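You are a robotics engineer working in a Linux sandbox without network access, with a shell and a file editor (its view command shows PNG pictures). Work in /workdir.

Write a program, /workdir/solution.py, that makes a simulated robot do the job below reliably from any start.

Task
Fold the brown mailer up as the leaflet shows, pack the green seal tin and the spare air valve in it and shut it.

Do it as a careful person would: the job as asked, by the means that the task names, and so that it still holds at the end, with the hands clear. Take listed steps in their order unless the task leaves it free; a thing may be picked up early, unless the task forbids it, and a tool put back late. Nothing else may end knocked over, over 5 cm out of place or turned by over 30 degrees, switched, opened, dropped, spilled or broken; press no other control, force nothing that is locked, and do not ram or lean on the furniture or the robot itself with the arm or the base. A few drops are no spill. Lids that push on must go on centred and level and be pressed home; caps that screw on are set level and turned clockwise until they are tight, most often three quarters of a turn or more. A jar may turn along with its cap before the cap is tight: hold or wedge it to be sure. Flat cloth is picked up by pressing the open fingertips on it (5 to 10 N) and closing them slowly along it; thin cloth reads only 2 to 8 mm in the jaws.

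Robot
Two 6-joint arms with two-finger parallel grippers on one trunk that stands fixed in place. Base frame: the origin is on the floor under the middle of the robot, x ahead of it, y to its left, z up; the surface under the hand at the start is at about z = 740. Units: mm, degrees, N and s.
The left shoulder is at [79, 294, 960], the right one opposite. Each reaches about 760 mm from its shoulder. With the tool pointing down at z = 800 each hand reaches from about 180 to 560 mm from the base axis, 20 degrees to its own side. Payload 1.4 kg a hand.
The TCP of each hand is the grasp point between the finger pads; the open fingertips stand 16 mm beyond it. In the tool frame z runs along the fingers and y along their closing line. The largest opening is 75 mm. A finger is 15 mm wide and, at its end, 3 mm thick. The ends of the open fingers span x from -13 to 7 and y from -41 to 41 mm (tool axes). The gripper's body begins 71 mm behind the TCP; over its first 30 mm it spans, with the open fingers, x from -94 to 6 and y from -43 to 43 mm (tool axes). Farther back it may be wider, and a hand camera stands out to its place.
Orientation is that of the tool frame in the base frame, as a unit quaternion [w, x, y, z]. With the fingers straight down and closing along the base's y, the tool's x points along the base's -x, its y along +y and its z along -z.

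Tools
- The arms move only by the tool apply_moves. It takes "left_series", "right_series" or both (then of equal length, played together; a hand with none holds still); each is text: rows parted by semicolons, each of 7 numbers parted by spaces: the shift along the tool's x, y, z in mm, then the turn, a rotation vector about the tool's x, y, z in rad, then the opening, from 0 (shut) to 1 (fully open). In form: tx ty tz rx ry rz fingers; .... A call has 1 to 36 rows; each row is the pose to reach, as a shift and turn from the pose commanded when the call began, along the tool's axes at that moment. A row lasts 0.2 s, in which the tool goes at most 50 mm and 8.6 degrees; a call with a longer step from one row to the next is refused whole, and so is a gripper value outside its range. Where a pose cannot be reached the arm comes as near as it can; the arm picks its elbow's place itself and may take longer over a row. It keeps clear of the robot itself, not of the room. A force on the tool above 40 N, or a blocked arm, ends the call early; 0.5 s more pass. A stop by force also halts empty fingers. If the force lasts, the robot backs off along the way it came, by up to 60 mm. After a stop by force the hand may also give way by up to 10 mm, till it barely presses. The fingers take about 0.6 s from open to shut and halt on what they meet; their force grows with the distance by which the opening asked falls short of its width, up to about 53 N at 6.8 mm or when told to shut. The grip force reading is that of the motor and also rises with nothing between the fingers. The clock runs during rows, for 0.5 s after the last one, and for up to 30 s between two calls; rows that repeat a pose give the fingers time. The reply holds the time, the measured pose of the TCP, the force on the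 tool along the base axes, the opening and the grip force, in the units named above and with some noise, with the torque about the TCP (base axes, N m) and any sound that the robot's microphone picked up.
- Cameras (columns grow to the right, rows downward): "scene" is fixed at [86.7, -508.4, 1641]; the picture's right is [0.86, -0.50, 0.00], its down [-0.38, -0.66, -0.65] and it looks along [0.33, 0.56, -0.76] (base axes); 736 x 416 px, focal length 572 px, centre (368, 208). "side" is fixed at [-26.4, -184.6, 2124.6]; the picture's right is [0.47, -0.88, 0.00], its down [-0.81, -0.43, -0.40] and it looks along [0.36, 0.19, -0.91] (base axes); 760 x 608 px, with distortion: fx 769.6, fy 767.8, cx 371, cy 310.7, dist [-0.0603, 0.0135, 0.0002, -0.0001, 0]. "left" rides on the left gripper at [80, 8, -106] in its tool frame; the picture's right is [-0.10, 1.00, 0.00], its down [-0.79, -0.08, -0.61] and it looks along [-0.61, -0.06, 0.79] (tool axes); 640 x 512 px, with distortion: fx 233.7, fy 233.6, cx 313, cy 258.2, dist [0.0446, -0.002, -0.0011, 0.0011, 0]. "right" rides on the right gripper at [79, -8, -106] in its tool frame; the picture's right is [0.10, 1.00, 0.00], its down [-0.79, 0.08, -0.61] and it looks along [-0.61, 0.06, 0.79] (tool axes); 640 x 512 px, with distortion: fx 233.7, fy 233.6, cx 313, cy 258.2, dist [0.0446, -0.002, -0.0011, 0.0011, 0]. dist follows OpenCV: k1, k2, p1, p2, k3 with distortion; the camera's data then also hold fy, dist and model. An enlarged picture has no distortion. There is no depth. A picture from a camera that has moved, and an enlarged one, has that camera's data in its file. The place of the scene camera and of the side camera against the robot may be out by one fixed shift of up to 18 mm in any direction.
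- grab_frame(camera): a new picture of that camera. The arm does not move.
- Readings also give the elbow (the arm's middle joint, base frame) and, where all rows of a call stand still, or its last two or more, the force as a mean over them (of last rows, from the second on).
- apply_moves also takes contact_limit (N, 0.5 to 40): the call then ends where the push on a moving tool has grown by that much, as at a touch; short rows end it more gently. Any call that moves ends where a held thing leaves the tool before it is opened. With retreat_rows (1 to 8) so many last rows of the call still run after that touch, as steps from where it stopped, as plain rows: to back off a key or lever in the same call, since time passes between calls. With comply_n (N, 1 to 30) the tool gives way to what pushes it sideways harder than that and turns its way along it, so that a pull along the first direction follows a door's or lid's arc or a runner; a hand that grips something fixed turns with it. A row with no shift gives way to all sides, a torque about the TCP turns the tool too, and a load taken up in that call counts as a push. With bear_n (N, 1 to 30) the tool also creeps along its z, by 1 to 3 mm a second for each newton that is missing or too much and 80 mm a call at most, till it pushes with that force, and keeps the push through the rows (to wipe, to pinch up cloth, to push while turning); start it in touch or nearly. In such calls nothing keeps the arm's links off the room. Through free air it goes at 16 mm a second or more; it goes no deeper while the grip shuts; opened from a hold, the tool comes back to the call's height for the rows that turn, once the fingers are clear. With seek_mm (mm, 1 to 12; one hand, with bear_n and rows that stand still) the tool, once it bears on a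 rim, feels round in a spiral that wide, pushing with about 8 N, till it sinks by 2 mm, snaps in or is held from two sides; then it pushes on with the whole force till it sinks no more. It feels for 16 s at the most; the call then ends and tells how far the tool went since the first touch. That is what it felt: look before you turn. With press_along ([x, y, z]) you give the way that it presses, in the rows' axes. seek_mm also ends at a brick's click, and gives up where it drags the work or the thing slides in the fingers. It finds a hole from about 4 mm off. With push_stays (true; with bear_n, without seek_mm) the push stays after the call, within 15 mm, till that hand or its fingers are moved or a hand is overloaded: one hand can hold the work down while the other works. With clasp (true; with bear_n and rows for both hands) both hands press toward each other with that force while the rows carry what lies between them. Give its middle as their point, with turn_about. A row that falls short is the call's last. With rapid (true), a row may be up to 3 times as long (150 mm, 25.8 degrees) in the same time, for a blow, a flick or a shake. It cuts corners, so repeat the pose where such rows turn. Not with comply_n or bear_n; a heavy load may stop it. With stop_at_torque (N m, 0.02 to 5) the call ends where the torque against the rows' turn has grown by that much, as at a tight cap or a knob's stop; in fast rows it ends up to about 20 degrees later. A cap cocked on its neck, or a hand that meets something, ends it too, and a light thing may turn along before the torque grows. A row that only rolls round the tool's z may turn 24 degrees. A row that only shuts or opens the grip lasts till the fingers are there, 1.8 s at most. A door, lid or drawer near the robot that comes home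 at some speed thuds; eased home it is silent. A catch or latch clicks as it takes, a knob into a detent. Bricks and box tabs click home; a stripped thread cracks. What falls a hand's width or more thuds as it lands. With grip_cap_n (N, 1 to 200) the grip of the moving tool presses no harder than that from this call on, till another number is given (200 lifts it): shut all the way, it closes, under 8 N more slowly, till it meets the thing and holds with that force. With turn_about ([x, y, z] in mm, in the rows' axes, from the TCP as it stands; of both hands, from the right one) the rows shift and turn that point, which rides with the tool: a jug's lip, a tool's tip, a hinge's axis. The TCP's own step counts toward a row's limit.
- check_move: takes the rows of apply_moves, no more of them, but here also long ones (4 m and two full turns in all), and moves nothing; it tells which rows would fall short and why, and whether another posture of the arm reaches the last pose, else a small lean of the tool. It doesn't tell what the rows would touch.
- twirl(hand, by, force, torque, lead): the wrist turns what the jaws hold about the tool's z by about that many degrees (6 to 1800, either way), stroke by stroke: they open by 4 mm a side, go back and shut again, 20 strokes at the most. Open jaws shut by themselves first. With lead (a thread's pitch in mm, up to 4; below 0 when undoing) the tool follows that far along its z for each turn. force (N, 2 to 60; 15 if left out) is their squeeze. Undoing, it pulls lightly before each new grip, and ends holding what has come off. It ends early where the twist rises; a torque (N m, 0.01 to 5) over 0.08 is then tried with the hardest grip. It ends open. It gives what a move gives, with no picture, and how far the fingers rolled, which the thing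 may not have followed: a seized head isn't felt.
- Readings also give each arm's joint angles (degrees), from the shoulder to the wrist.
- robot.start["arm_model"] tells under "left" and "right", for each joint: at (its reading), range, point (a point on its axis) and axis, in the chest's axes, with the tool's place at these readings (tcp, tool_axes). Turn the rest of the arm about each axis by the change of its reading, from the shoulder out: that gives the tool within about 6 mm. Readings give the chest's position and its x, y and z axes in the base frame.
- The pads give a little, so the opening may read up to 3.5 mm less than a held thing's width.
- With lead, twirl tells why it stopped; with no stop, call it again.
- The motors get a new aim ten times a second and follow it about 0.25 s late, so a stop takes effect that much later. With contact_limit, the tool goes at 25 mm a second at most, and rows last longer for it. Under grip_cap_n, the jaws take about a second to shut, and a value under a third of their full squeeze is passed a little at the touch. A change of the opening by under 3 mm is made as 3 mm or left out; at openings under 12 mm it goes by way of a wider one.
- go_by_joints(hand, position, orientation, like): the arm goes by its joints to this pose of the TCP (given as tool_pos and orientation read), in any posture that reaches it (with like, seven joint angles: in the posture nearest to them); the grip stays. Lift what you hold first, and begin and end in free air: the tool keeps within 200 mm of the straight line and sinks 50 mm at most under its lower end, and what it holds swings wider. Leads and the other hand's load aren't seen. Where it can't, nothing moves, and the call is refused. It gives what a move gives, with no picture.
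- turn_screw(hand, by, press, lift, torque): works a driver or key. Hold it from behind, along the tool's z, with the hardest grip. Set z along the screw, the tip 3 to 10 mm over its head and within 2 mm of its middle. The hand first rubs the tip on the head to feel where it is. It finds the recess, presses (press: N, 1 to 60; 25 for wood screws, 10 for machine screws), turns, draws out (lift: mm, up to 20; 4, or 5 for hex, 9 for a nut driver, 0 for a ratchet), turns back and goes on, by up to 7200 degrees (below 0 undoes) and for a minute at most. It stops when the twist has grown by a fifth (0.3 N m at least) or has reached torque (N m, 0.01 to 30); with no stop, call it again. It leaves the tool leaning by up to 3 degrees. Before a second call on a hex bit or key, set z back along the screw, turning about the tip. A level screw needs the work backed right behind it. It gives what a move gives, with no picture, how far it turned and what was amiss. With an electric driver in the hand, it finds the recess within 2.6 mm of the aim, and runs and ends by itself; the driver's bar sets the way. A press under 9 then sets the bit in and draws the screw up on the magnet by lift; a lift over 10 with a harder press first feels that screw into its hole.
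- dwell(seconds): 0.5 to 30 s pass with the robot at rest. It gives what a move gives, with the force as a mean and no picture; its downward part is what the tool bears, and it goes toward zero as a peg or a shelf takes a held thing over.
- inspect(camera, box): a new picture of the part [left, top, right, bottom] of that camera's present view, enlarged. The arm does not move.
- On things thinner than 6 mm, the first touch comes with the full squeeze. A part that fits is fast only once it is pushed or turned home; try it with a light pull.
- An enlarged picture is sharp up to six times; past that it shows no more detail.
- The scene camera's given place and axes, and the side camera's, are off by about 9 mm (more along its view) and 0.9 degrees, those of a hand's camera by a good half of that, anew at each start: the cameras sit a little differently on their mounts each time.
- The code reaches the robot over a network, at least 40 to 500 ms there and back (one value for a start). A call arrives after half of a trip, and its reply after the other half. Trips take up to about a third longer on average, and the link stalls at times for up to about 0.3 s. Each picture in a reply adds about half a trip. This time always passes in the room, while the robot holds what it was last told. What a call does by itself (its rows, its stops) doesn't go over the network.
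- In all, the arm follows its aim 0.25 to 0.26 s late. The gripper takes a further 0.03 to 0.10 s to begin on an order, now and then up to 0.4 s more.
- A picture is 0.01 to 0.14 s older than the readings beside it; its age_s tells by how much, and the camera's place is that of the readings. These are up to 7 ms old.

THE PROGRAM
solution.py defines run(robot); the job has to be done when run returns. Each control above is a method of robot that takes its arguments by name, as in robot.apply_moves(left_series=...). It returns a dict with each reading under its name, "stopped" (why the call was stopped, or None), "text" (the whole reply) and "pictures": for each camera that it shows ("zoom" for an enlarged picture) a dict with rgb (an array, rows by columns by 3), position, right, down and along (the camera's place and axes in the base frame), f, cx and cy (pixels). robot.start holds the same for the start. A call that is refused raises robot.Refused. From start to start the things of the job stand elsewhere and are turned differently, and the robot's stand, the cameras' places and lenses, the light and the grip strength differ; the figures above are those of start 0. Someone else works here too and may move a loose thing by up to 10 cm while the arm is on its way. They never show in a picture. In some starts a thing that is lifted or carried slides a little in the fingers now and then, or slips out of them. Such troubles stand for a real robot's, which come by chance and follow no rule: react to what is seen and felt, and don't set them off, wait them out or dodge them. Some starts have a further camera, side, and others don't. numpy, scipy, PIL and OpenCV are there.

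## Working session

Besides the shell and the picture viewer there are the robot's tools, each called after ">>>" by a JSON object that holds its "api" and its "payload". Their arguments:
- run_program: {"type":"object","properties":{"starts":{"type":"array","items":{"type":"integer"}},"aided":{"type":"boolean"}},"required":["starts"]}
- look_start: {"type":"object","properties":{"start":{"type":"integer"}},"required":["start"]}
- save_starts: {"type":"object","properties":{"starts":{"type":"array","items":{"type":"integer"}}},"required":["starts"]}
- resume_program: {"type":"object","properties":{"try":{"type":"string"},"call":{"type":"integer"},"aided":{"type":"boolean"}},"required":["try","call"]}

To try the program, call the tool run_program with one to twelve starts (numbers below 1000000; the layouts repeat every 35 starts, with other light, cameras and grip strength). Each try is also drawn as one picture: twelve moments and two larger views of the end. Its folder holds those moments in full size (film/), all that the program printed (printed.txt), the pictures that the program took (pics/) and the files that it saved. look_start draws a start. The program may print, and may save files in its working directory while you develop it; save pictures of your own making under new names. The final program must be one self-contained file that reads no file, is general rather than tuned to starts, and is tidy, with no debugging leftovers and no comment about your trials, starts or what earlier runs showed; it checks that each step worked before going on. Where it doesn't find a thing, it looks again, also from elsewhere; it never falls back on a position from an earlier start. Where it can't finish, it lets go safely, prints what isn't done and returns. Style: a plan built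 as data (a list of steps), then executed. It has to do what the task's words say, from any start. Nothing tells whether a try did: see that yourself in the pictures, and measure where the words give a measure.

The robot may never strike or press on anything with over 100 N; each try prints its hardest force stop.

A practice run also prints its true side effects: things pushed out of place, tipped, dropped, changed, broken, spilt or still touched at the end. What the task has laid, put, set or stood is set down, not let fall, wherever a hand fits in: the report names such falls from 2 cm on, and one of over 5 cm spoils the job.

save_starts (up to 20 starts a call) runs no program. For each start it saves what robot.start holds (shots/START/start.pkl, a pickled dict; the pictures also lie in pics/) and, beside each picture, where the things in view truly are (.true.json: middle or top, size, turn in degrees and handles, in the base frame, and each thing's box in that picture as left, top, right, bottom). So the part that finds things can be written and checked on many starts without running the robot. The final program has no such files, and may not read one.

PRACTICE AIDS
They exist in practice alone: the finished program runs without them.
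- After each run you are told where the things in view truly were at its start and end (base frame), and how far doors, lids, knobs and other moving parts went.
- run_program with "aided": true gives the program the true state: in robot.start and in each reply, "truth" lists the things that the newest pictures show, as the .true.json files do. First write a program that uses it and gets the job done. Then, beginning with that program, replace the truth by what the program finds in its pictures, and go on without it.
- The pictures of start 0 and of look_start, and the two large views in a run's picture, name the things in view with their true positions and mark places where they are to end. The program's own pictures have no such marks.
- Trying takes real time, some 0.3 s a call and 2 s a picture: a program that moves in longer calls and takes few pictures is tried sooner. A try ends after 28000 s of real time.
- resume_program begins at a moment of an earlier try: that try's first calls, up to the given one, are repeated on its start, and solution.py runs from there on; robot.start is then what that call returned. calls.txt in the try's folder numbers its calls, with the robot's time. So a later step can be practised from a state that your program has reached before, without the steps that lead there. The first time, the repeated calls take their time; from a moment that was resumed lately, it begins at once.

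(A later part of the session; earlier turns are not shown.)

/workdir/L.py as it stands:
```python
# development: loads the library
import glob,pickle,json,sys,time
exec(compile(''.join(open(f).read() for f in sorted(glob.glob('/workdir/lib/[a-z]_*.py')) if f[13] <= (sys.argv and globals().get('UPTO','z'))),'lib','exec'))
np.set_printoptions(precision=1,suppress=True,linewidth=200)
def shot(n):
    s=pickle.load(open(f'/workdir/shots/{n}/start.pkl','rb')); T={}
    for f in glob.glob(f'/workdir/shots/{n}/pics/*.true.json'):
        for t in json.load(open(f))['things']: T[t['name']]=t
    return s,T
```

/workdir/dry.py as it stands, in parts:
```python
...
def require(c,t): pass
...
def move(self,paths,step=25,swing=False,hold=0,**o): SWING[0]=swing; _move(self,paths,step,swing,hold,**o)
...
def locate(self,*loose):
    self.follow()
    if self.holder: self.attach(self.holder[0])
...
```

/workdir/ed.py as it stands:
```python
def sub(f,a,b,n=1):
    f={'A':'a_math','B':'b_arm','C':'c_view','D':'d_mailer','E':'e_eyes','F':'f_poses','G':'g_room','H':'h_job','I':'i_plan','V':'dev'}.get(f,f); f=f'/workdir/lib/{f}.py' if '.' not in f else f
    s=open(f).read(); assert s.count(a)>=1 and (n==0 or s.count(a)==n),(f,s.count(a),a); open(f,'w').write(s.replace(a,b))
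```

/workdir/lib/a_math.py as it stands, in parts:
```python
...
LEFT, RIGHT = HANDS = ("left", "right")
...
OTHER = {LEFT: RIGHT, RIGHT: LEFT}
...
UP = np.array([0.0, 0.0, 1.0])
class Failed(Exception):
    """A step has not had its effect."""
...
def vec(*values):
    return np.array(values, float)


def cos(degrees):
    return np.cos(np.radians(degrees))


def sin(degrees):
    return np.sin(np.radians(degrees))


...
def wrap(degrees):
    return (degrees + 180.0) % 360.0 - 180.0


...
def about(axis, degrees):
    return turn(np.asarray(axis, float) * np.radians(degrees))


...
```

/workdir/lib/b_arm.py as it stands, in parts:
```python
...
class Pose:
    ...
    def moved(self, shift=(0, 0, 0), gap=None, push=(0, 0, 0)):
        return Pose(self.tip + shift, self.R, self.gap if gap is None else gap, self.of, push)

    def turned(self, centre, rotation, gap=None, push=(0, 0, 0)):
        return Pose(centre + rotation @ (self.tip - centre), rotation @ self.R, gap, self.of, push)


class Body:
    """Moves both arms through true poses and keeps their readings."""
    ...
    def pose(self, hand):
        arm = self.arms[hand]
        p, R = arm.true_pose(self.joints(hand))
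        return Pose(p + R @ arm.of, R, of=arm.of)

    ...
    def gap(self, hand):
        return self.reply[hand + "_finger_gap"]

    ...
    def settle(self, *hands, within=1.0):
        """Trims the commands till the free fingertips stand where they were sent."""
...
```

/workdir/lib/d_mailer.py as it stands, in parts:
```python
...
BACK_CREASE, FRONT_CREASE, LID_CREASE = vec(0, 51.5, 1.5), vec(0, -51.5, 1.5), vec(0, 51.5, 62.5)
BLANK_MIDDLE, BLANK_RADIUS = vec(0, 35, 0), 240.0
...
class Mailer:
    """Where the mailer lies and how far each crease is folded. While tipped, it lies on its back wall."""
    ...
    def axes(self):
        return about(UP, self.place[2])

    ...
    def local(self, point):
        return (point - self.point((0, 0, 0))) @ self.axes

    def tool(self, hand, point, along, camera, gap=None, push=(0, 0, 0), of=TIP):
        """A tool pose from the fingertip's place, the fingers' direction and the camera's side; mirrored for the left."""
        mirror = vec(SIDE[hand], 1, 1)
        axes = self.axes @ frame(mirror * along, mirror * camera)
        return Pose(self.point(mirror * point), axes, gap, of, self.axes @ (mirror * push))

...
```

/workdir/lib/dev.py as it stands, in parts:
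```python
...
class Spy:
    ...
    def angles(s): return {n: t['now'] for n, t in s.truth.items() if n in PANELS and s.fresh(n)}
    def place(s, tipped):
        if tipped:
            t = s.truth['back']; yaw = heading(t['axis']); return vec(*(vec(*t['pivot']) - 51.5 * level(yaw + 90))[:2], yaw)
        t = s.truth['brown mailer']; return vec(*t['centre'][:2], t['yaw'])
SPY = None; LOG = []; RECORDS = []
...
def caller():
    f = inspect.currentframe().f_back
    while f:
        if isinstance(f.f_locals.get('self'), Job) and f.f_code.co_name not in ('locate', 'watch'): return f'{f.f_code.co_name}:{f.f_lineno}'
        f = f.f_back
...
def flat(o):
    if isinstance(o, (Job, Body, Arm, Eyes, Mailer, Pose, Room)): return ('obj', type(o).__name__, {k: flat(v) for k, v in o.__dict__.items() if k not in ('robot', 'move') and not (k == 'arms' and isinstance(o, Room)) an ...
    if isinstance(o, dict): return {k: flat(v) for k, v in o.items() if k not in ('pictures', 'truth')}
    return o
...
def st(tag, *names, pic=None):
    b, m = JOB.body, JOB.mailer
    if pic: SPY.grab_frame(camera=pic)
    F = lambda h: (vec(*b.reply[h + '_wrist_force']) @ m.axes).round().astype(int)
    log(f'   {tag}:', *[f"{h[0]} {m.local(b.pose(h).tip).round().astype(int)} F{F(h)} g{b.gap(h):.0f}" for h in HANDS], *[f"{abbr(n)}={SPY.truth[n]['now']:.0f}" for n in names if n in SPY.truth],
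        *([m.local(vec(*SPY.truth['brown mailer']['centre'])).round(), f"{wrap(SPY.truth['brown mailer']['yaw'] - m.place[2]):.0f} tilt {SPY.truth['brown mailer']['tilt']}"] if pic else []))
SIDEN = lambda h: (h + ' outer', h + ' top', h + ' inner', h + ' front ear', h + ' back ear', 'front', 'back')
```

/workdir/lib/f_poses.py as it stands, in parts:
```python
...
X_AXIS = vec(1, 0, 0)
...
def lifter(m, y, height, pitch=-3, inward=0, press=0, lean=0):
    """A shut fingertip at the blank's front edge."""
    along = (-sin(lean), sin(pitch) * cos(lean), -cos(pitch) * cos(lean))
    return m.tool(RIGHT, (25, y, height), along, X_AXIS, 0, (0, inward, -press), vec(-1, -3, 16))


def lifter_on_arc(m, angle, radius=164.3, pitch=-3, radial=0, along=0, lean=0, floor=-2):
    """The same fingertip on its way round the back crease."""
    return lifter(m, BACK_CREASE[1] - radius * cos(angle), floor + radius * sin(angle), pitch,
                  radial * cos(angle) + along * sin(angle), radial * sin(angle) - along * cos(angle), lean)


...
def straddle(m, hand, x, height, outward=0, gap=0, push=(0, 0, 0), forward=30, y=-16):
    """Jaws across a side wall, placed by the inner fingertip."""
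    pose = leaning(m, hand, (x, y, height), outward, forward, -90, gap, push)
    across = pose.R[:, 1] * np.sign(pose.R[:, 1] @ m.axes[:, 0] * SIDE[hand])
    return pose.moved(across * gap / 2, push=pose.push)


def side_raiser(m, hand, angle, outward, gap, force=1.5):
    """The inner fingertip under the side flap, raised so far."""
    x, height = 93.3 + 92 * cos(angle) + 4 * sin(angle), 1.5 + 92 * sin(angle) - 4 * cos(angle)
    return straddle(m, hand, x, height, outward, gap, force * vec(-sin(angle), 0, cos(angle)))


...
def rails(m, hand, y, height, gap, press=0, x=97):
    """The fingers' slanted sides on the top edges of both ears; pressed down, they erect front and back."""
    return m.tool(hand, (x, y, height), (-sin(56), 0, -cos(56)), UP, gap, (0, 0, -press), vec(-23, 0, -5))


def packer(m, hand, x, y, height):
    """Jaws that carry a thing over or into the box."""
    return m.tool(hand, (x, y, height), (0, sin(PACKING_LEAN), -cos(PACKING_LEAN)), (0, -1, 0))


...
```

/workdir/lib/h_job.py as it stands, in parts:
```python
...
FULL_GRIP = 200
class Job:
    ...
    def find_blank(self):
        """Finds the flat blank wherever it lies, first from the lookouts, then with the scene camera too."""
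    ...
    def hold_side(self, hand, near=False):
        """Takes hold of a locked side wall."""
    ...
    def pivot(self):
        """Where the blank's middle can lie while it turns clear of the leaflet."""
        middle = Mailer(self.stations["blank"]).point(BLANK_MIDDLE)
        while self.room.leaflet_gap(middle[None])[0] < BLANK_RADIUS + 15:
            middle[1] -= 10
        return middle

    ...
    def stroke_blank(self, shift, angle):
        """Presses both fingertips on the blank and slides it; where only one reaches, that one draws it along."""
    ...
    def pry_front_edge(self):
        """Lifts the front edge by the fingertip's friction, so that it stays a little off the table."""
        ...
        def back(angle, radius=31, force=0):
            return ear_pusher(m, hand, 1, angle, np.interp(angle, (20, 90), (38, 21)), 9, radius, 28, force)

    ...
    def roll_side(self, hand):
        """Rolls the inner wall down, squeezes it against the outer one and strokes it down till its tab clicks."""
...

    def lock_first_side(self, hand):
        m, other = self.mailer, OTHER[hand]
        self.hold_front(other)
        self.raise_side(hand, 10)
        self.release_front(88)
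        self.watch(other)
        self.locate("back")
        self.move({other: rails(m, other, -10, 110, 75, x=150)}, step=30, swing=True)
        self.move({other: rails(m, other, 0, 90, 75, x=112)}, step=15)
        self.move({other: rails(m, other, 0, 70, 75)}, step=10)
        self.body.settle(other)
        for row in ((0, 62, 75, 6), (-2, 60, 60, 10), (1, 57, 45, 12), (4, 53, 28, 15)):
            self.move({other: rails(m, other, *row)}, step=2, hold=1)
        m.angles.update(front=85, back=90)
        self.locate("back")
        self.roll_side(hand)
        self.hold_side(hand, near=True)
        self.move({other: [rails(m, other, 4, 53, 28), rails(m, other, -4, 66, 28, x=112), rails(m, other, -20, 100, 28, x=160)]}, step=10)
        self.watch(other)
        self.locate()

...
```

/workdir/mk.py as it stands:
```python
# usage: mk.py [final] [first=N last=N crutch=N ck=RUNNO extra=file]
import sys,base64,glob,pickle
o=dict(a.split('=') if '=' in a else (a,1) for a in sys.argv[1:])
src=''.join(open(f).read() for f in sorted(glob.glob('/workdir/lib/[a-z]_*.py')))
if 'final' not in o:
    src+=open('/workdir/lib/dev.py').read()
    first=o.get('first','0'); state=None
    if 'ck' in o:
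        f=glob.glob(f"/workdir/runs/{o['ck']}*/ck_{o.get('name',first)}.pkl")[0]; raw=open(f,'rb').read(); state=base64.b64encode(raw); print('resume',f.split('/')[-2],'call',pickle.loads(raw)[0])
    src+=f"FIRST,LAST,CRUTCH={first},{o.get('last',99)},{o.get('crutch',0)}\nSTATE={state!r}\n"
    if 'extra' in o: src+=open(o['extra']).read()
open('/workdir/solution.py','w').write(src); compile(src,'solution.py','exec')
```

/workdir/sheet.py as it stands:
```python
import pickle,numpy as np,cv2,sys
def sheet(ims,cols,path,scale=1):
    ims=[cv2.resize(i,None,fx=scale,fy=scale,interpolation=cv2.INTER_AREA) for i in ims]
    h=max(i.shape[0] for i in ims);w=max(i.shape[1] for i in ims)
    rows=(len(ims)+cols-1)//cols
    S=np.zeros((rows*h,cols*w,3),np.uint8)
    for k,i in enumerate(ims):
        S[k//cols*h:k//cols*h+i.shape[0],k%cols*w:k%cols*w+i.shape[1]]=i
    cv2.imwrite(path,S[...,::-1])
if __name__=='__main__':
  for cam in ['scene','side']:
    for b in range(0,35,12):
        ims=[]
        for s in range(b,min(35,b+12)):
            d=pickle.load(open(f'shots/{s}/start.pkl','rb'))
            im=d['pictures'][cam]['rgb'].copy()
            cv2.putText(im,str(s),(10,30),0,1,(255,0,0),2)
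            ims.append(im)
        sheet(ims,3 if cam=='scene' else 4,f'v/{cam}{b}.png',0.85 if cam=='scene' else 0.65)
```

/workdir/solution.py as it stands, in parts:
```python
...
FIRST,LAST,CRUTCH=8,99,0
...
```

```bash
cd /workdir && cat runs/076_start17/log.txt; cat sh.py; ls runs/076_start17/pics
```

```text
 229  435    start: l [-18 -53  31] F[-5 -1 21] g2 r [177 -90 151] F[ 1  3 -2] g75 RO=1 RFE=77 RBE=75 front=92 back=66 [-0. -0.  2.] 0 tilt 0
 229  435 [-18.9 -49.6  31.2] [ 0.  0. -9.] [ 0.1  0.  -0.4  0.9  1.1 -1.5]
 231  439    up: l [-21 -49  77] F[ 0  0 -4] g2 r [254 -15  68] F[-2 -4  3] g0 RO=2 RT=0 RI=-0 RFE=77 RBE=75 front=70 back=66 [-5. -1. 24.] 0 tilt 22
 233  443    under: l [-30 -51  72] F[-3  2 -3] g2 r [193 -14   8] F[6 1 2] g0 RO=5 RT=1 RI=1 RFE=77 RBE=75 front=76 back=66 [-19.  -1.  23.] 1 tilt 16
 235  444    30: l [-31 -61  54] F[ 0  4 -3] g2 r [191 -14  17] F[ 1  0 -5] g0 RO=8 RT=7 RI=6 RFE=77 RBE=75 front=77 back=67 [-19.  -4.  14.] 1 tilt 7
 237  446    20: l [-30 -58  42] F[-2 -1  3] g2 r [191 -14  18] F[ 2  1 -4] g0 RO=11 RT=8 RI=8 RFE=77 RBE=75 front=82 back=67 [-17.   0.   8.] 1 tilt 4
 239  448    10: l [-24 -54  38] F[-6 -1  9] g2 r [190 -14  18] F[ 3  2 -4] g0 RO=9 RT=12 RI=11 RFE=77 RBE=75 front=82 back=67 [-10.   4.   5.] 1 tilt 2
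 241  449    4: l [-21 -51  35] F[-5  0  8] g2 r [190 -13  18] F[ 3  1 -4] g0 RO=12 RT=10 RI=10 RFE=77 RBE=75 front=81 back=67 [-4.  8.  3.] 0 tilt 1
# usage: sh.py run cols scale name1 name2 ...
import sys,cv2,glob
from sheet import sheet
run,cols,scale=sys.argv[1],int(sys.argv[2]),float(sys.argv[3]); ims=[]
run=glob.glob(f'runs/{run}*')[0]
for n in sys.argv[4:]:
    f=sorted(glob.glob(f'{run}/pics/{n}*.png')+glob.glob(f'{run}/{n}*.png'))[0]; im=cv2.imread(f)[...,::-1].copy(); cv2.putText(im,n,(8,28),0,.9,(255,0,0),2); ims.append(im)
sheet(ims,cols,'v/s.png',scale)
267_right.json
267_right.png
268_right.json
268_right.png
270_right.json
270_right.png
272_right.json
272_right.png
274_right.json
274_right.png
276_right.json
276_right.png
278_right.json
278_right.png
281_right.json
281_right.png
282_scene.json
282_scene.png
```

```bash
cd /workdir && for r in 057 062 063 064 065 066 067; do echo "## $r"; cut -c1-170 runs/${r}_start17/printed.txt | tail -22; done
```

```text
## 057
clock: 341.5
left_tool_pos: [454.9, 55.6, 788.7]
left_orientation: [0.454, 0.019, 0.891, 0.014]
left_wrist_force: [3.2, 1.5, 12.3]
left_mean force: [2.16, 2.26, 12.41]
left_torque: [-0.13, 0.5, -0.05]
left_finger_gap: 2.0
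left_grip_force: 59.9
left_joint angles: [40.9, 35.5, 0.0, 121.2, -22.6, 122.4, 24.4]
left_elbow: [190.9, 185.8, 1175.1]
right_tool_pos: [422.4, -126.6, 773.7]
right_orientation: [0.158, 0.054, 0.986, 0.012]
right_wrist_force: [5.0, 3.4, -2.8]
right_mean force: [4.87, 3.62, -2.69]
right_torque: [-0.05, 0.08, -0.08]
right_finger_gap: 44.4
right_grip_force: 0.0
right_joint angles: [25.5, 35.3, 0.0, 107.6, 20.4, 97.4, 30.7]
right_elbow: [216.0, -226.1, 1175.1]
right joints allow a turn about the tool's z of: [90.0, -150.0]
chest position: [-0.4, 0.0, 960.0]
chest axes: [[1.0, 0.0, 0.0001], [0.0, 1.0, 0.0], [-0.0001, 0.0, 1.0]]
## 062
75 [-96.8   2.9  60.9] [-4.  3. 10.] 75.0 LO=-0 LT=1 back=64 LBE=79 LFE=71 front=83 [436.0, -36.0, 741.0] -90.
60 [-96.9  -3.1  58.4] [-0.  2. 14.] 59.6 LO=0 LT=1 back=76 LBE=80 LFE=71 front=83 [436.0, -36.0, 741.0] -90.
45 [-95.7  -3.4  56.1] [-6.  4. 16.] 44.8 LO=0 LT=1? back=86 LBE=82 LFE=71 front=82 [437.0, -36.0, 741.0] -91.
28 [-95.6  -3.   51.6] [-5.  2. 19.] 27.2 LO=0 LT=1? back=92 LBE=85 LFE=72 front=84 [437.0, -36.0, 741.0] -91.
135 [ 82.4 -19.   35.1] [-5. -1.  4.] 32.8 RO=87 RT=80 RI=59 back=91 RBE=89 RFE=89 front=84 [437.0, -36.0, 741.0] -91.
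160 [ 87.3 -17.5  30.8] [-6. -2.  3.] 19.8 RO=89 RT=80 RI=80 back=91 RBE=89 RFE=89 front=84 [437.0, -36.0, 741.0] -91.
a [88.4 -4.4 17.6] [-5. -2.  4.] 22.8 RO=89 RT=82 RI=82 back=91 RBE=89 RFE=89 front=84 [440.0, -38.0, 741.0] -89.
CHECKPOINT a call 188
19 [87.5 -5.9 16.6] [-7. -4.  9.] 19.8 RO=90 RT=80 RI=88 back=91 RBE=90 RFE=90 front=84 [440.0, -38.0, 741.0] -89.
15 [90.9 -5.4 16.8] [2. 2. 9.] 15.2 RO=90 RT=71 RI=101 back=91 RBE=90 RFE=90 front=84 [440.0, -38.0, 741.0] -89.
   STOP 195 stopped in row 3 (right hand): the held thing left the tool; the commanded pose is now the measured one
11.5 [92.9 -5.1 16.6] [-1.  0.  2.] 10.6 RO=90 RT=69 RI=109 back=90 RBE=90 RFE=90 front=84 [440.0, -38.0, 741.0] -89.
open [88.7 -6.9 19.7] [ 0.  0. -3.] 44.4 RO=88 RT=66 RI=87 back=89 RBE=89 RFE=89 front=83 [441.0, -39.0, 741.0] -88.
## 063
   place [440. -38. -89.] was [436. -36. -90.] 
clamp [ 87.5 -10.9  16.1] [-9. -3. 11.] 17.0 RO=90 RT=73 RI=97 back=91 RBE=90 RFE=90 front=84 [440.0, -38.0, 741.0] -89.
left off [ 87.6 -11.1  16. ] [-6. -2. 11.] 16.8 RO=90 RT=73 RI=98 back=82 RBE=90 RFE=90 front=82 [440.0, -38.0, 741.0] -89.
   place [440. -38. -89.] was [440. -38. -89.] 
front [ 88.8 -10.8  14.6] [ 1. -1.  8.] 9.4 RO=90 RT=72 RI=108 back=82 RBE=90 RFE=90 front=90 [442.0, -37.0, 741.0] -90.
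CHECKPOINT both call 204
11 [ 91.1 -12.2  12.1] [ 5.  4. -3.] 12.0 RO=90 RT=69 RI=108 back=81 RBE=89 RFE=90 front=90 [442.0, -37.0, 742.0] -90.
push [ 92.8 -12.3  11.7] [ 5.  6. -2.] 16.4 RO=90 RT=70 RI=106 back=81 RBE=89 RFE=90 front=90 [442.0, -37.0, 741.0] -90.
drag [ 93.9 -13.6   2.9] [-1.  4.  7.] 16.4 RO=90 RT=70 RI=107 back=81 RBE=90 RFE=90 front=90 [442.0, -37.0, 741.0] -90.
open [89.2 -9.6 18.9] [ 0.  0. -5.] 44.0 RO=89 RT=66 RI=92 back=81 RBE=89 RFE=89 front=90 [442.0, -38.0, 741.0] -90.
## 064
   place [444. -38. -86.] was [436. -36. -90.] 
away [83.  -8.3 19.7] [-7. -4.  2.] 50.4 RO=87 RT=63 RI=80 back=91 RBE=89 RFE=89 front=84 [450.0, -41.0, 741.0] -83.
up [ 84.4 -11.   90.1] [ 1.  1. -4.] 50.4 RO=86 RT=62 RI=74 back=92 RBE=89 RFE=89 front=84? [450.0, -41.0, 742.0] -83.
over [ 92.  -14.7  87.7] [ 6.  3. -1.] 0.0 RO=85 RT=61 RI=72 back=92 RBE=89 RFE=89 front=84? [450.0, -41.0, 742.0] -83.
3 [ 90.2 -17.   62.3] [-0.  1. 10.] 0.0 RO=85 RT=62 RI=71 back=92? RBE=89 RFE=88 front=83 [450.0, -41.0, 741.0] -83.
8 [ 85.9 -17.8  55.3] [-4. -1.  4.] 0.0 RO=86 RT=61 RI=81 back=92? RBE=89 RFE=89 front=83 [450.0, -41.0, 741.0] -83.
15 [ 86.2 -21.9  48.6] [-1.  1.  4.] 0.0 RO=88 RT=59 RI=96 back=92? RBE=89 RFE=89 front=83 [450.0, -41.0, 741.0] -83.
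up [ 86.  -11.1  90.2] [ 1.  1. -4.] 0.0 RO=85 RT=60 RI=72 back=92 RBE=89 RFE=88 front=83? [450.0, -41.0, 742.0] -83.
## 065
   place [450. -41. -83.] was [436. -36. -90.] 
CHECKPOINT J call 231
arc [ 66.3 -45.5  23.6] [ 6.  6. -2.] 42.0 RO=89 RT=52 RI=107 back=92 RBE=89? RFE=89 front=84 [450.0, -41.0, 741.0] -83.
front [ 69.1 -38.2  25.8] [-6. -0.  2.] 23.2 RO=88 RT=56 RI=102 back=92 RBE=89? RFE=89 front=86 [454.0, -42.0, 741.0] -81.
push [ 81.7 -35.8  23.6] [ 5.  6. -3.] 23.0 RO=90 RT=63 RI=111 back=91 RBE=90 RFE=90 front=86 [456.0, -43.0, 742.0] -80.
push [ 86.9 -35.6  25. ] [-3.  1. -1.] 23.0 RO=90 RT=66 RI=114 back=91 RBE=90 RFE=90 front=86 [457.0, -43.0, 742.0] -79.
drag [ 89.4 -40.2  14.2] [-4. -0.  2.] 23.0 RO=90 RT=66 RI=114 back=91 RBE=90 RFE=90 front=85 [459.0, -44.0, 742.0] -78.
off [ 60.  -43.1  25.8] [ 2.  2. -3.] 40.0 RO=88 RT=65 RI=81 back=91 RBE=89 RFE=89 front=83 [460.0, -44.0, 742.0] -77.
## 066
   place [440. -38. -89.] was [436. -36. -90.] 
up [88.8 -6.4 26.7] [ 2.  3. -5.] 22.2 RO=89 RT=81 RI=82 back=91 RFE=89 front=83 [445.0, -40.0, 743.0] -86.
      grip 0.4
shut [92.  -8.2 27.6] [-0. -0. -1.] 8.6 RO=90 RT=70 RI=110 back=91 RBE=90 RFE=90 front=84 [445.0, -39.0, 743.0] -87.
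      grip 60.0
CHECKPOINT shut call 195
cap [92.1 -8.4 27.4] [1. 1. 1.] 9.0 RO=90 RT=70 RI=110 back=91 RBE=90 RFE=90 front=84 [445.0, -39.0, 743.0] -87.
      grip 14.4
10 [93.2 -9.7 20.8] [-3. -0. 19.] 9.0 RO=90 RT=72 RI=108 back=91 RBE=90 RFE=90 front=84 [445.0, -39.0, 741.0] -87.
      grip 14.5
   HEAR 202 heard: click
18 [ 94.  -11.1  11.6] [-2. -1. 20.] 9.6 RO=90 RT=82 RI=98 back=91 RBE=90 RFE=90 front=88 [445.0, -39.0, 741.0] -87.
      grip 12.9
24 [ 95.9 -13.8   1.6] [ 1.  1. 19.] 9.4 RO=90 RT=83 RI=98 back=91 RBE=90 RFE=90 front=88 [445.0, -39.0, 741.0] -87.
      grip 12.7
28 [ 97.1 -16.9  -4.1] [ 2.  1. 27.] 9.2 RO=90 RT=83 RI=98 back=91 RBE=90 RFE=90 front=88 [445.0, -39.0, 741.0] -87.
      grip 10.5
open [ 95.2 -16.6  18.5] [ 6.  3. -2.] 35.6 RO=90 RT=82 RI=97 back=91 RBE=90 RFE=89 front=88 [444.0, -39.0, 742.0] -88.
      grip 0.1
## 067
   HEAR 197 heard: click
click [ 94.  -11.5  10.5] [-0. -1. 18.] 9.4 RO=90 RT=84 RI=97 back=91 RBE=90 RFE=90 front=88 [445.0, -39.0, 741.0] -87.
   place [444. -39. -88.] was [440. -38. -89.] 
off [-160.9  -21.7   99.6] [ 2. -1. -4.] 27.6 LO=1 LT=1 back=91? LBE=76 LFE=70 front=88 [444.0, -39.0, 741.0] -88.
off [ 90.2 -23.4  35.2] [ 1. -0. 11.] 9.0 RO=90 RT=84 RI=97 back=91? RBE=90 RFE=90 front=88 [444.0, -39.0, 741.0] -88.
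   place [ 427. -124.  -89.] was [ 424.1 -125.7  -88.1] 
CHECKPOINT one call 216
under [-186.   -13.    12.1] [-3.  6.  4.] 0.0 LO=5 LT=4 LI=4 back=91 LBE=76 LFE=70 front=89 [430.0, -139.0, 778.0] -89.
down [-185.6  -13.6   21.5] [-2.  0. -2.] 0.0 LO=13 LT=10 LI=9 back=90 LBE=76 LFE=70 front=89 [425.0, -130.0, 741.0] -89.
up [-176.1  -14.1   45.6] [ 2.  2. -7.] 0.0 LO=15 LT=21 LI=14 back=90 LBE=77 LFE=71 front=88 [426.0, -130.0, 742.0] -89.
up [-158.7  -13.3   67.8] [-1.  3. -4.] 9.0 LO=34 LT=27 LI=10 back=90? LBE=80 LFE=77 front=85 [426.0, -130.0, 741.0] -89.
up [-133.8  -13.    84. ] [ 0.  1. -5.] 24.8 LO=59 LT=21 LI=7 back=90? LBE=86 LFE=84 front=85 [426.0, -130.0, 741.0] -89.
up [-111.6  -14.6   83.7] [-5.  4.  1.] 39.6 LO=76 LT=21 LI=6 back=90? LBE=88 LFE=87 front=86 [426.0, -130.0, 741.0] -89.
```

```bash
cd /workdir && cut -c1-200 runs/075_start10/log.txt | awk 'NR<34 || NR>52'; grep "raise_back:1350" runs/075_start2/log.txt runs/075_start4/log.txt | cut -c1-140
```

```text
   0    0 == 0 find the blank and calibrate
  45   93  miss [1.2 1.1 0.4 1.1 0.7 2.1 1.3 0.8 0.9 1.8 0.8 1.3 0.9 1.8 2.  1.1 2.  2.1] room 342.0 [678. 166. 740.] 3.0 [[427, -37, 183], [422, -140, -90], [422, 16, -91], [422, -90, -87], [422, -5,
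  45   93 == 1 make room: the valve
  47   97  find valve [716.0, -259.0] err [-12.3 -17.8] 9
  49   99  find valve [716.0, -259.0] err [-11.5 -14.8] 10
  69  133  find valve [421.0, -422.0] err [-18.1 -10.8] 4
  70  138 == 2 make room: the tin
  74  142  find tin [496.0, 315.0] err [ 1.1 -5.9] 
  75  146 == 3 turn the blank
  79  146  loc find_blank:994 [517  24  73] err [-3.3 -9.  -1.4]   mis 0.00 0.3s BAD
  87  165  loc find_blank:994 [459 -79  69] err [-5.3 -8.1 -1.7]   mis 0.00 0.2s BAD
  95  183  loc find_blank:994 [435 -70 103] err [-5.6 -8.9 -0.6]   mis 0.00 0.2s BAD
 103  202  loc find_blank:994 [416 -58 129] err [-4.9 -8.  -1.5]   mis 0.00 0.2s BAD
 111  221  loc find_blank:994 [390 -52 146] err [-4.8 -7.2 -0.8]   mis 0.00 0.2s BAD
 119  240  loc find_blank:994 [395 -46 153] err [-4.8 -6.5 -1.3]   mis 0.00 0.2s BAD
 127  257  loc find_blank:994 [404 -46 159] err [-5.8 -6.6 -0.8]   mis 0.00 0.2s BAD
 135  274  loc find_blank:994 [405 -40 163] err [-5.1 -7.1 -1.4]   mis 0.00 0.2s BAD
 143  291  loc find_blank:994 [412 -43 167] err [-4.7 -7.3 -1.1]   mis 0.00 0.2s BAD
 151  308  loc find_blank:994 [415 -39 170] err [-5.  -7.2 -0.8]   mis 0.00 0.2s BAD
 159  324  loc find_blank:994 [417 -37 173] err [-5.3 -7.7 -1.7]   mis 0.00 0.2s BAD
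 167  340  loc find_blank:994 [418 -37 174] err [-5.  -7.6 -0.8]   mis 0.00 0.2s BAD
 175  355  loc find_blank:994 [420 -37 176] err [-5.1 -8.1 -0.6]   mis 0.00 0.2s BAD
 183  371  loc find_blank:994 [421 -37 177] err [-5.6 -7.8 -0.7]   mis 0.00 0.2s BAD
 183  371 == 4 raise the back wall
 185  371  loc raise_back:1345 [420 -37 178] err [-5.  -9.  -1.4] back=-0(-0)  mis 0.00 0.3s BAD
 190  384  loc raise_back:1350 [421 -37 177] err [-10.1  -8.7  -0.8] back=0(-2)  mis 0.00 0.3s BAD
 197  398  loc raise_back:1350 [421 -38 177] err [-9.7 -8.3 -0.9] back=0(-2)  mis 0.00 0.2s BAD
 204  412  loc raise_back:1350 [421 -37 177] err [-9.2 -8.7 -0.9] back=0(-3)  mis 0.00 0.3s BAD
 211  426  loc raise_back:1350 [421 -37 177] err [-8.  -8.9 -0.9] back=-0(-4)  mis 0.00 0.3s BAD
 218  439  loc raise_back:1350 [421 -37 177] err [-9.4 -9.  -1. ] back=0(-3)  mis 0.00 0.3s BAD
 225  453  loc raise_back:1350 [421 -37 177] err [-8.3 -9.4 -1. ] back=-0(-3)  mis 0.00 0.3s BAD
 232  467  loc raise_back:1350 [421 -37 177] err [-8.9 -8.8 -1. ] back=0(-4)  mis 0.00 0.3s BAD
 239  481  loc raise_back:1350 [421 -37 177] err [-7.8 -9.1 -1.2] back=0(-4)  mis 0.00 0.3s BAD
runs/075_start2/log.txt: 124  207  loc raise_back:1350 [ 415  -47 -175] err [-5.3  1.2  0.7] back=-0(-2)  mis 0.00 0.3s 
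runs/075_start2/log.txt: 131  219  loc raise_back:1350 [ 415  -47 -175] err [-5.1  1.3  0.6] back=0(-2)  mis 0.00 0.3s 
runs/075_start2/log.txt: 138  231  loc raise_back:1350 [ 415  -48 -176] err [-5.8  1.5  1.4] back=6(-2)  mis 0.00 0.3s 
runs/075_start4/log.txt: 130  253  loc raise_back:1350 [ 415  -46 -177] err [-4.3 -3.7 -0.4] back=-0(-2)  mis 0.00 0.3s 
runs/075_start4/log.txt: 137  267  loc raise_back:1350 [ 415  -46 -177] err [-4.1 -4.  -0.5] back=0(-2)  mis 0.00 0.3s 
runs/075_start4/log.txt: 144  281  loc raise_back:1350 [ 415  -47 -177] err [-4.3 -3.5 -0.4] back=7(-1)  mis 0.00 0.3s 
```

```bash
cd /workdir && python3 - <<'E'
from ed import sub
sub('V','''    if CRUTCH and bad or CRUTCH > 1:
        m.place = rec['place'].copy(); m.angles.update(A); m.misfit = 0
''','''    if CRUTCH:
        m.angles.update({n: a for n, a in A.items() if abs(m.angles[n] - a) > 8})
''')
sub('V',"bad = np.linalg.norm(d[:2]) > 8 or","bad = np.linalg.norm(d[:2]) > 14 or")
sub('V',"    if isinstance(o, dict): return {k: flat(v)","    if isinstance(o, dict): return {k: flat(v)")
sub('F','''def rails(m, hand, y, height, gap, press=0, x=97):
    """The fingers' slanted sides on the top edges of both ears; pressed down, they erect front and back."""
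    return m.tool(hand, (x, y, height), (-sin(56), 0, -cos(56)), UP, gap, (0, 0, -press), vec(-23, 0, -5))
''','''def ear_grip(m, hand, back, ear, gap=None, press=0, short=0):
    """Jaws on a back ear, with the back wall and the ear folded so far."""
    R, along = about(X_AXIS, back - 90) @ about(UP, 90 - ear), vec(0, sin(48), -cos(48))
    point = BACK_CREASE + 90 * X_AXIS + R @ (vec(0, -25, 32) - short * along)
    return m.tool(hand, point, R @ along, R @ (0, -1, 0), gap, (0, 0, -press))
''')
sub('F','''    x, height = 93.3 + 92 * cos(angle) + 4 * sin(angle), 1.5 + 92 * sin(angle) - 4 * cos(angle)
''','''    radius = np.interp(angle, (10, 50), (108, 92))
    x, height = 93.3 + radius * cos(angle) + 4 * sin(angle), 1.5 + radius * sin(angle) - 4 * cos(angle)
''')
sub('G','rails(m, LEFT, 0, 100, 75, x=120), rails(m, LEFT, 4, 53, 28)]','ear_grip(m, LEFT, 66, 76, short=80), ear_grip(m, LEFT, 92, 88)]')
sub('H','''        self.move({hand: straddle(m, hand, 250, 70, 52), other: held.moved(45 * UP)}, step=30, swing=True)
        self.move({hand: [straddle(m, hand, 240, 14, 52), straddle(m, hand, 183, 13, 52)]}, step=12)
        leaned = held.turned(m.point(FRONT_CREASE), about(m.axes[:, 0], tilt), push=held.push)
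        self.move({hand: side_raiser(m, hand, 15, 52, 0, 1), other: leaned}, step=8)
''','''        leaned = held.turned(m.point(FRONT_CREASE), about(m.axes[:, 0], tilt), push=(0, 0, -6))
        self.move({hand: straddle(m, hand, 250, 70, 52), other: leaned.moved(45 * UP)}, step=30, swing=True)
        self.move({hand: straddle(m, hand, 240, 12, 52)}, step=15)
        self.body.settle(hand)
        self.move({hand: straddle(m, hand, 200, 12, 52)}, step=10)
        self.move({hand: side_raiser(m, hand, 13, 52, 0, 1), other: leaned.moved(9 * UP)}, step=7)
        self.move({hand: side_raiser(m, hand, 18, 52, 0, 1), other: leaned}, step=3)
''')
sub('H','''        self.move({other: held}, step=3)
''','''        self.move({other: held.moved(push=leaned.push)}, step=3)
''')
sub('H','''        self.move({other: rails(m, other, -10, 110, 75, x=150)}, step=30, swing=True)
        self.move({other: rails(m, other, 0, 90, 75, x=112)}, step=15)
        self.move({other: rails(m, other, 0, 70, 75)}, step=10)
        self.body.settle(other)
        for row in ((0, 62, 75, 6), (-2, 60, 60, 10), (1, 57, 45, 12), (4, 53, 28, 15)):
            self.move({other: rails(m, other, *row)}, step=2, hold=1)
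        m.angles.update(front=85, back=90)
        self.locate("back")
''','''        back = m.angles["back"]
        self.move({other: ear_grip(m, other, back, 76, 40, short=80)}, step=30, swing=True)
        self.move({other: ear_grip(m, other, back, 76, 40)}, step=12)
        self.body.settle(other)
        self.move({other: ear_grip(m, other, back, 76, 0)}, hold=3, grip_cap_n=FULL_GRIP)
        require(1 < self.body.gap(other) < 5, "the ear is not in the jaws")
        self.move({other: [ear_grip(m, other, back, 76, press=5), ear_grip(m, other, 92, 88, press=8)]}, step=3)
        m.angles.update({"front": 84, "back": 90, other + " back ear": 88})
        self.locate("back")
''')
sub('H','''        self.move({other: [rails(m, other, 4, 53, 28), rails(m, other, -4, 66, 28, x=112), rails(m, other, -20, 100, 28, x=160)]}, step=10)
''','''        pose = self.body.pose(other)
        self.move({other: [pose, pose.moved(gap=30)]}, hold=2)
        self.move({other: pose.moved(-80 * pose.R[:, 2])}, step=15)
''')
# turning with a learnt gain
sub('H','''        m, goal = self.mailer, Mailer(self.stations["blank"])
        for _ in range(14):
            self.find_blank()
            rest = wrap(goal.place[2] - m.place[2])
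            shift = (self.pivot() if abs(rest) > 25 else goal.point(BLANK_MIDDLE)) - m.point(BLANK_MIDDLE)
            if np.linalg.norm(shift) < 20 and abs(rest) < 6:
                return
            if shift[1] < -60:
                shift[0] = min(shift[0], 0)
            distance = np.linalg.norm(shift)
            self.stroke_blank(shift * min(1.1, 130 / distance), np.clip(1.15 * rest, -66, 66) if distance < 60 else 0)
''','''        m, goal, share = self.mailer, Mailer(self.stations["blank"]), 0.55
        self.find_blank()
        for _ in range(14):
            rest = wrap(goal.place[2] - m.place[2])
            shift = (self.pivot() if abs(rest) > 25 else goal.point(BLANK_MIDDLE)) - m.point(BLANK_MIDDLE)
            if np.linalg.norm(shift) < 20 and abs(rest) < 6:
                return
            if shift[1] < -60:
                shift[0] = min(shift[0], 0)
            distance, yaw = np.linalg.norm(shift), m.place[2]
            angle = np.clip(rest / share, -66, 66) if distance < 60 else 0
            self.stroke_blank(shift * min(1.2, 130 / distance), angle)
            self.find_blank()
            if abs(angle) > 15:
                share = np.clip(wrap(m.place[2] - yaw) / angle, 0.25, 0.9)
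''')
sub('H','''        for _ in range(10):
            self.locate("back")
            if m.angles["back"] < 2.5:
                self.pry_front_edge()
''','''        for pitch in (-3, 2, -7) * 4:
            self.locate("back")
            if m.angles["back"] < 2.5:
                self.pry_front_edge(pitch)
''')
sub('H','''    def pry_front_edge(self):''','''    def pry_front_edge(self, pitch):''')
sub('H','''        self.move({LEFT: [lifter(m, -119, 10), lifter(m, -119, -2, press=2)]}, step=6)
        floor = m.local(self.body.pose(LEFT).tip)[2]
        self.move({LEFT: [lifter(m, -113, floor - 2, inward=3, press=4), lifter(m, -113, floor - 3, inward=8, press=6)]}, step=3)
        self.move({LEFT: lifter_on_arc(m, 2, radial=8, floor=floor)}, step=3)
        self.move({LEFT: [lifter_on_arc(m, angle, pitch=pitch, radial=force, floor=floor)
                          for angle, pitch, force in ((10, 3, 8), (20, 14, 7.5), (32, 26, 7))]}, step=6)
''','''        self.move({LEFT: [lifter(m, -121, 10, pitch), lifter(m, -121, -2, pitch, press=2)]}, step=6)
        floor = m.local(self.body.pose(LEFT).tip)[2]
        self.move({LEFT: [lifter(m, -113, floor - 2, pitch, 3, 4), lifter(m, -113, floor - 3, pitch, 8, 6)]}, step=3)
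        self.move({LEFT: lifter_on_arc(m, 2, pitch=pitch, radial=8, floor=floor)}, step=3)
        self.move({LEFT: [lifter_on_arc(m, angle, pitch=pitch + more, radial=force, floor=floor)
                          for angle, more, force in ((10, 6, 8), (20, 17, 7.5), (32, 29, 7))]}, step=6)
''')
sub('V','''_print = print
''','''TRACE = set()
_move = Body.move
def move_traced(self, paths, *a, **k):
    _move(self, paths, *a, **k); c = caller()
    if c and c.split(':')[0] in TRACE and inspect.currentframe().f_back.f_code.co_name != 'settle':
        if TRACE_PIC: SPY.grab_frame(camera=TRACE_PIC)
        st(c, *TRACE_NAMES)
Body.move = move_traced; TRACE_PIC = None; TRACE_NAMES = ()
_print = print
''')
E
cat > x/tr.py <<'E'
TRACE={'pry_front_edge','roll_side'}
E
python3 dry.py 8 9 17 8 2>&1 | cut -c1-190; python3 mk.py crutch=1 ck=075_start17 first=8 extra=x/tr.py
```

```text
layout 17 edge 249.0 {'tin': (array([373., 213.]), -3.0), 'valve': (array([ 382., -257.]), 108.0)} (array([633., 244., 740.]), -6)
   8 lock_first_side:1513 lpanel 2 carriage-left wing; llid -1 finger-left wing row 6/7
   8 lock_first_side:1515 llid 1 carriage-left wing row 1/4; lpanel 1 carriage-left wing
   8 lock_first_side:1517 llid 1 carriage-left wing row 1/8
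   8 roll_side:1490<lock_first_side:1520 rlid -1 finger-right wing row 6/7; rpanel -0 carriage-lid
   8 roll_side:1492<lock_first_side:1520 rlid -1 finger-right wing row 1/4; rpanel -1 carriage-lid
   8 roll_side:1493<lock_first_side:1520 rlid -1 finger-right wing row 1/4; rpanel -1 carriage-lid
   8 roll_side:1496<lock_first_side:1520 rlid -1 carriage-right wing row 3/4; rpanel -1 carriage-right wing
   8 roll_side:1498<lock_first_side:1520 rlid -0 carriage-right wing row 1/4; rpanel -0 carriage-right wing
   time 329
layout 8 edge 150.0 {'tin': (array([231., 227.]), -59.0), 'valve': (array([ 278., -334.]), -161.0)} (array([435., 130., 740.]), -9)
   8 lock_first_side:1513 lpanel 2 carriage-left wing; llid -1 finger-left wing row 6/7
   8 lock_first_side:1515 llid 1 carriage-left wing row 1/4; lpanel 1 carriage-left wing
   8 lock_first_side:1517 llid 1 carriage-left wing row 1/8
   8 roll_side:1490<lock_first_side:1520 rlid -1 finger-right wing row 6/7; rpanel -0 carriage-lid
   8 roll_side:1492<lock_first_side:1520 rlid -1 finger-right wing row 1/4; rpanel -1 carriage-lid
   8 roll_side:1493<lock_first_side:1520 rlid -1 finger-right wing row 1/4; rpanel -1 carriage-lid
   8 roll_side:1496<lock_first_side:1520 rlid -1 carriage-right wing row 3/4; rpanel -1 carriage-right wing
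   8 roll_side:1498<lock_first_side:1520 rlid -0 carriage-right wing row 1/4; rpanel -0 carriage-right wing
   8 lock_first_side:1524 ltrunk -17 
   8 watch:977<lock_first_side:1525 ltrunk -15 
   time 346
resume 075_start17 call 228
```

```bash
cd /workdir && sed -n 1511,1517p solution.py; cat clear.py | head -40
```

```text
        back = m.angles["back"]
        self.move({other: ear_grip(m, other, back, 76, 40, short=80)}, step=30, swing=True)
        self.move({other: ear_grip(m, other, back, 76, 40)}, step=12)
        self.body.settle(other)
        self.move({other: ear_grip(m, other, back, 76, 0)}, hold=3, grip_cap_n=FULL_GRIP)
        require(1 < self.body.gap(other) < 5, "the ear is not in the jaws")
        self.move({other: [ear_grip(m, other, back, 76, press=5), ear_grip(m, other, 92, 88, press=8)]}, step=3)
# development: point-cloud model of a hand and wrist, for clearances
import numpy as np
from scipy.spatial import cKDTree
def _box(x0,x1,y0,y1,z0,z1,s=6):
    g=np.meshgrid(*[np.linspace(a,b,max(2,int(abs(b-a)/s)+1)) for a,b in ((x0,x1),(y0,y1),(z0,z1))],indexing='ij')
    P=np.stack(g,-1); m=np.ones(P.shape[:3],bool); m[1:-1,1:-1,1:-1]=False; return P[m]
def _cyl(a,b,r,s=7):
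    a,b=np.array(a,float),np.array(b,float); z=(b-a)/np.linalg.norm(b-a); x=np.cross(z,[.3,.5,.8]); x/=np.linalg.norm(x); y=np.cross(z,x)
    t=np.linspace(0,2*np.pi,int(6.3*r/s),endpoint=False); ring=np.cos(t)[:,None]*x+np.sin(t)[:,None]*y
    return np.concatenate([a+f*(b-a)+r*ring for f in np.linspace(0,1,int(np.linalg.norm(b-a)/s)+2)]+[c+k*r*ring for c in (a,b) for k in (.3,.65)])
def finger(gap,side):
    P=[]
    for z in np.arange(16,-49,-2.5):
        x0=np.interp(-z,[-16,-14,-3,16,32,41,45],[-8,-10,-20,-40,-60,-80,-100]); th=np.interp(-z,[-16,11,29,48],[3,6.4,14,21])
        for x in np.linspace(x0,7,max(3,int((7-x0)/4))):
            P+= [(x,side*gap/2,z),(x,side*(gap/2+th*np.interp(x,[x0,min(x0+25,-1)],[.5 if z<0 else 1,1])),z)]
    return np.array(P)
def parts(hand,gap):
    cy=8 if hand=='left' else -8
    w=35+gap/2
    return {'finger':np.r_[finger(gap,1),finger(gap,-1)],'carriage':_box(-100,7,-w,w,-48,-60),'body':_box(-100,6,-43,43,-60,-85),
      'motor':_cyl((-44,0,-85),(-44,0,-195),29),'camera':np.r_[_box(64,96,cy-16,cy+16,-106,-138),_cyl((0,cy,-80),(70,cy,-122),6)]}
_cache={}
def cloud(arm,p,R,gap):
    key=(arm.hand,round(gap))
    if key not in _cache: _cache[key]=parts(arm.hand,gap)
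    out={k:p+v@R.T for k,v in _cache[key].items()}
    q=arm.solve(p,R); pts,_=arm.chain(q)
    o=np.array([np.cos(np.radians(q[0])),np.sin(np.radians(q[0])),0]); ac=np.array([-o[1],o[0],0])
    lean=np.radians(q[1]+q[2]+q[3]); x=o*np.cos(lean)-np.array([0,0,1])*np.sin(lean)
    out['j5']=_cyl(pts[3]-30*x,pts[3]-85*x,30); out['j4']=_cyl(pts[2]-35*ac,pts[2]+35*ac,32); out['fore']=_cyl(pts[1],pts[2],33,12)
    return out
def nearest(A,B):
    best=(1e9,)
    for ka,a in A.items():
        t=cKDTree(a)
        for kb,b in B.items():
            if np.linalg.norm(a.mean(0)-b.mean(0))>350: continue
            d=t.query(b,distance_upper_bound=min(best[0],200))[0].min()
            if d<best[0]: best=(d,ka,kb)
```

```bash
cd /workdir && python3 - <<'E'
from ed import sub
s=open('lib/f_poses.py').read(); a=s.index('def ear_grip'); b=s.index('def packer')
open('lib/f_poses.py','w').write(s[:a]+'''def ear_rail(m, hand, back, shift=(0, 0, 0), push=(0, 0, 0)):
    """The shut fingers' slanted side across the top of a back ear; pressed down, it erects the back wall."""
    point = BACK_CREASE + about(X_AXIS, back - 90) @ (97, -37, 50) + shift
    return m.tool(hand, point, (-sin(56), 0.12, -cos(56)), UP, 0, push, vec(-23, 0, -5))


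'''+s[b:])
sub('G','ear_grip(m, LEFT, 66, 76, short=80), ear_grip(m, LEFT, 92, 88)]','ear_rail(m, LEFT, 66, (25, -15, 40)), ear_rail(m, LEFT, 92)]')
s=open('lib/h_job.py').read(); a=s.index('        back = m.angles["back"]\n        self.move({other: ear_grip'); b=s.index('        self.roll_side(hand)\n        self.hold_side(hand, near=True)')
open('lib/h_job.py','w').write(s[:a]+'''        self.erect_back(other)
'''+s[b:])
sub('H','''        pose = self.body.pose(other)
        self.move({other: [pose, pose.moved(gap=30)]}, hold=2)
        self.move({other: pose.moved(-80 * pose.R[:, 2])}, step=15)
''','''        self.move({other: [ear_rail(m, other, 90, shift) for shift in ((0, 0, 12), (40, -25, 45))]}, step=12)
''')
sub('H','''    def lock_first_side(self, hand):
        m, other = self.mailer, OTHER[hand]
''','''    def erect_back(self, hand):
        """Holds the back wall upright by pressing on its ear."""
        m = self.mailer
        for _ in range(3):
            back = m.angles["back"]
            self.move({hand: ear_rail(m, hand, back, (25, -15, 40))}, step=30, swing=True)
            self.move({hand: ear_rail(m, hand, back, (0, 0, 10))}, step=15)
            self.body.settle(hand)
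            self.move({hand: [ear_rail(m, hand, back, push=(0, 0, -7))]
                       + [ear_rail(m, hand, angle, push=(0, -2, -12)) for angle in np.linspace(back, 91, 4)]
                       + [ear_rail(m, hand, 91, push=(0, 0, -13))]}, step=3, hold=1)
            m.angles["back"] = 88
            self.locate("back")
            if m.angles["back"] > 85:
                return
            self.move({hand: self.body.pose(hand).moved(25 * UP)}, step=10)
            self.locate("back")
        raise Failed("the back wall does not stand upright")

    def lock_first_side(self, hand):
        m, other = self.mailer, OTHER[hand]
''')
E
cat > x/tr.py <<'E'
TRACE={'pry_front_edge','roll_side','erect_back','raise_side'}; TRACE_PIC='left'; TRACE_NAMES=SIDEN(RIGHT)
E
python3 dry.py 8 9 17 8 2>&1 | cut -c1-190 | grep -v roll_side; python3 mk.py crutch=1 ck=075_start17 first=8 extra=x/tr.py
```

```text
layout 17 edge 249.0 {'tin': (array([373., 213.]), -3.0), 'valve': (array([ 382., -257.]), 108.0)} (array([633., 244., 740.]), -6)
   8 erect_back:1511<lock_first_side:1529 ltable 11 carriage
   8 lock_first_side:1532 llid -0 body-left wing row 0/7
   time 335
layout 8 edge 150.0 {'tin': (array([231., 227.]), -59.0), 'valve': (array([ 278., -334.]), -161.0)} (array([435., 130., 740.]), -9)
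   8 erect_back:1511<lock_first_side:1529 ltable 11 carriage
   8 lock_first_side:1532 llid -0 body-left wing row 0/7
   time 352
resume 075_start17 call 228
```

>>> {"api": "resume_program", "payload": {"try": "075_start17", "call": 228, "aided": true}}

```text
start 17: the program ran to its end; ended at 561 s after 94 calls; force stops 0; side effects: none; picture: runs/077_start17/film.png
truly, at the start (base frame, mm): brown mailer middle [478.0, 32.0, 741.0], turned -171.0 degrees; green seal tin middle [373.0, 213.0, 748.0], turned -3.0 degrees; brown mailer inside top [479.0, 28.0, 743.0], turned -171.0 degrees; spare air valve middle [382.0, -257.0, 749.0], turned 108.0 degrees; brown mailer right front ear middle [355.0, 95.0, 741.0], turned to -0.0 degrees (shut 90.0, open 0.0); brown mailer right lid wing middle [400.0, -144.0, 741.0], turned to 0.0 degrees (shut 90.0, open 0.0); brown mailer right back ear middle [379.0, -64.0, 741.0], turned to 0.0 degrees (shut 90.0, open 0.0); brown mailer front wall middle [466.0, 113.0, 741.0], turned to 0.0 degrees (shut 90.0, open 0.0); brown mailer right inner wall middle [290.0, 3.0, 741.0], turned to -0.0 degrees (shut 90.0, open 0.0); brown mailer right wall top middle [322.0, 8.0, 741.0], turned to -0.0 degrees (shut 90.0, open 0.0); brown mailer right outer wall middle [356.0, 13.0, 741.0], turned to -0.0 degrees (shut 90.0, open 0.0); brown mailer lid middle [503.0, -128.0, 741.0], turned to -0.0 degrees (shut 90.0, open 0.0); brown mailer back wall middle [491.0, -49.0, 741.0], turned to -0.0 degrees (shut 90.0, open 0.0); brown mailer tuck flap middle [515.0, -204.0, 741.0], turned to -0.0 degrees (shut 90.0, open 0.0); brown mailer left front ear middle [577.0, 129.0, 741.0], turned to -0.0 degrees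 (shut 90.0, open 0.0); brown mailer left outer wall middle [601.0, 51.0, 741.0], turned to -0.0 degrees (shut 90.0, open 0.0)
truly, at the end (base frame, mm): brown mailer middle [293.0, 15.0, 791.0], turned -80.0 degrees; green seal tin middle [393.0, 300.0, 748.0], turned -5.0 degrees; brown mailer inside top [296.0, 15.0, 787.0], turned -80.0 degrees; spare air valve middle [378.0, -429.0, 749.0], turned 178.0 degrees; brown mailer left front ear middle [296.0, 114.0, 837.0], turned to 70.0 degrees (shut 90.0, open 0.0); brown mailer right front ear middle [331.0, -75.0, 836.0], turned to 77.0 degrees (shut 90.0, open 0.0); brown mailer left inner wall middle [261.0, 203.0, 792.0], turned to 0.4 degrees (shut 90.0, open 0.0); brown mailer left wall top middle [266.0, 170.0, 791.0], turned to 0.6 degrees (shut 90.0, open 0.0); brown mailer left outer wall middle [272.0, 137.0, 791.0], turned to 1.2 degrees (shut 90.0, open 0.0); brown mailer right wall top middle [366.0, -106.0, 806.0], turned to 35.4 degrees (shut 90.0, open 0.0); brown mailer right outer wall middle [336.0, -92.0, 798.0], turned to 51.7 degrees (shut 90.0, open 0.0); brown mailer right inner wall middle [374.0, -76.0, 810.0], turned to 70.8 degrees (shut 90.0, open 0.0); brown mailer left back ear middle [319.0, 120.0, 763.0], turned to 67.2 degrees (shut 90.0, open 0.0); brown mailer front wall middle [304.0, 16.0, 855.0], turned to 76.4 degrees (shut 90.0, open 0.0); brown mailer right back ear middle [355.0, -72.0, 763.0], turned to 74.9 degrees (shut 90.0, open 0.0); brown mailer left lid wing middle [399.0, 140.0, 742.0], turned to 1.2 degrees (shut 90.0, open 0.0)
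truly, parts that move: brown mailer right front ear turns from 90 (shut) to 0 (open) degrees: -0 at the start, -0 to 90 on the way, 77 at the end; brown mailer right lid wing turns from 90 (shut) to 0 (open) degrees: 0 at the start, -3.1 to 0.1 on the way, 0 at the end; brown mailer right back ear turns from 90 (shut) to 0 (open) degrees: 0 at the start, 0 to 91.6 on the way, 74.9 at the end; brown mailer front wall turns from 90 (shut) to 0 (open) degrees: 0 at the start, 0 to 92.3 on the way, 76.4 at the end; brown mailer right inner wall turns from 90 (shut) to 0 (open) degrees: -0 at the start, -0 to 120.4 on the way, 70.8 at the end; brown mailer right wall top turns from 90 (shut) to 0 (open) degrees: -0 at the start, -0 to 62.9 on the way, 35.4 at the end; brown mailer right outer wall turns from 90 (shut) to 0 (open) degrees: -0 at the start, -0 to 90.4 on the way, 51.7 at the end; brown mailer lid turns from 90 (shut) to 0 (open) degrees: -0 at the start, -0.9 to -0 on the way, -0.9 at the end
raise and lock the right side: the side wall's tab has not clicked
raise and lock the right side: the mailer does not look as it should
raise and lock the right side: the mailer does not look as it should
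NOT DONE 8 raise and lock the right side
```

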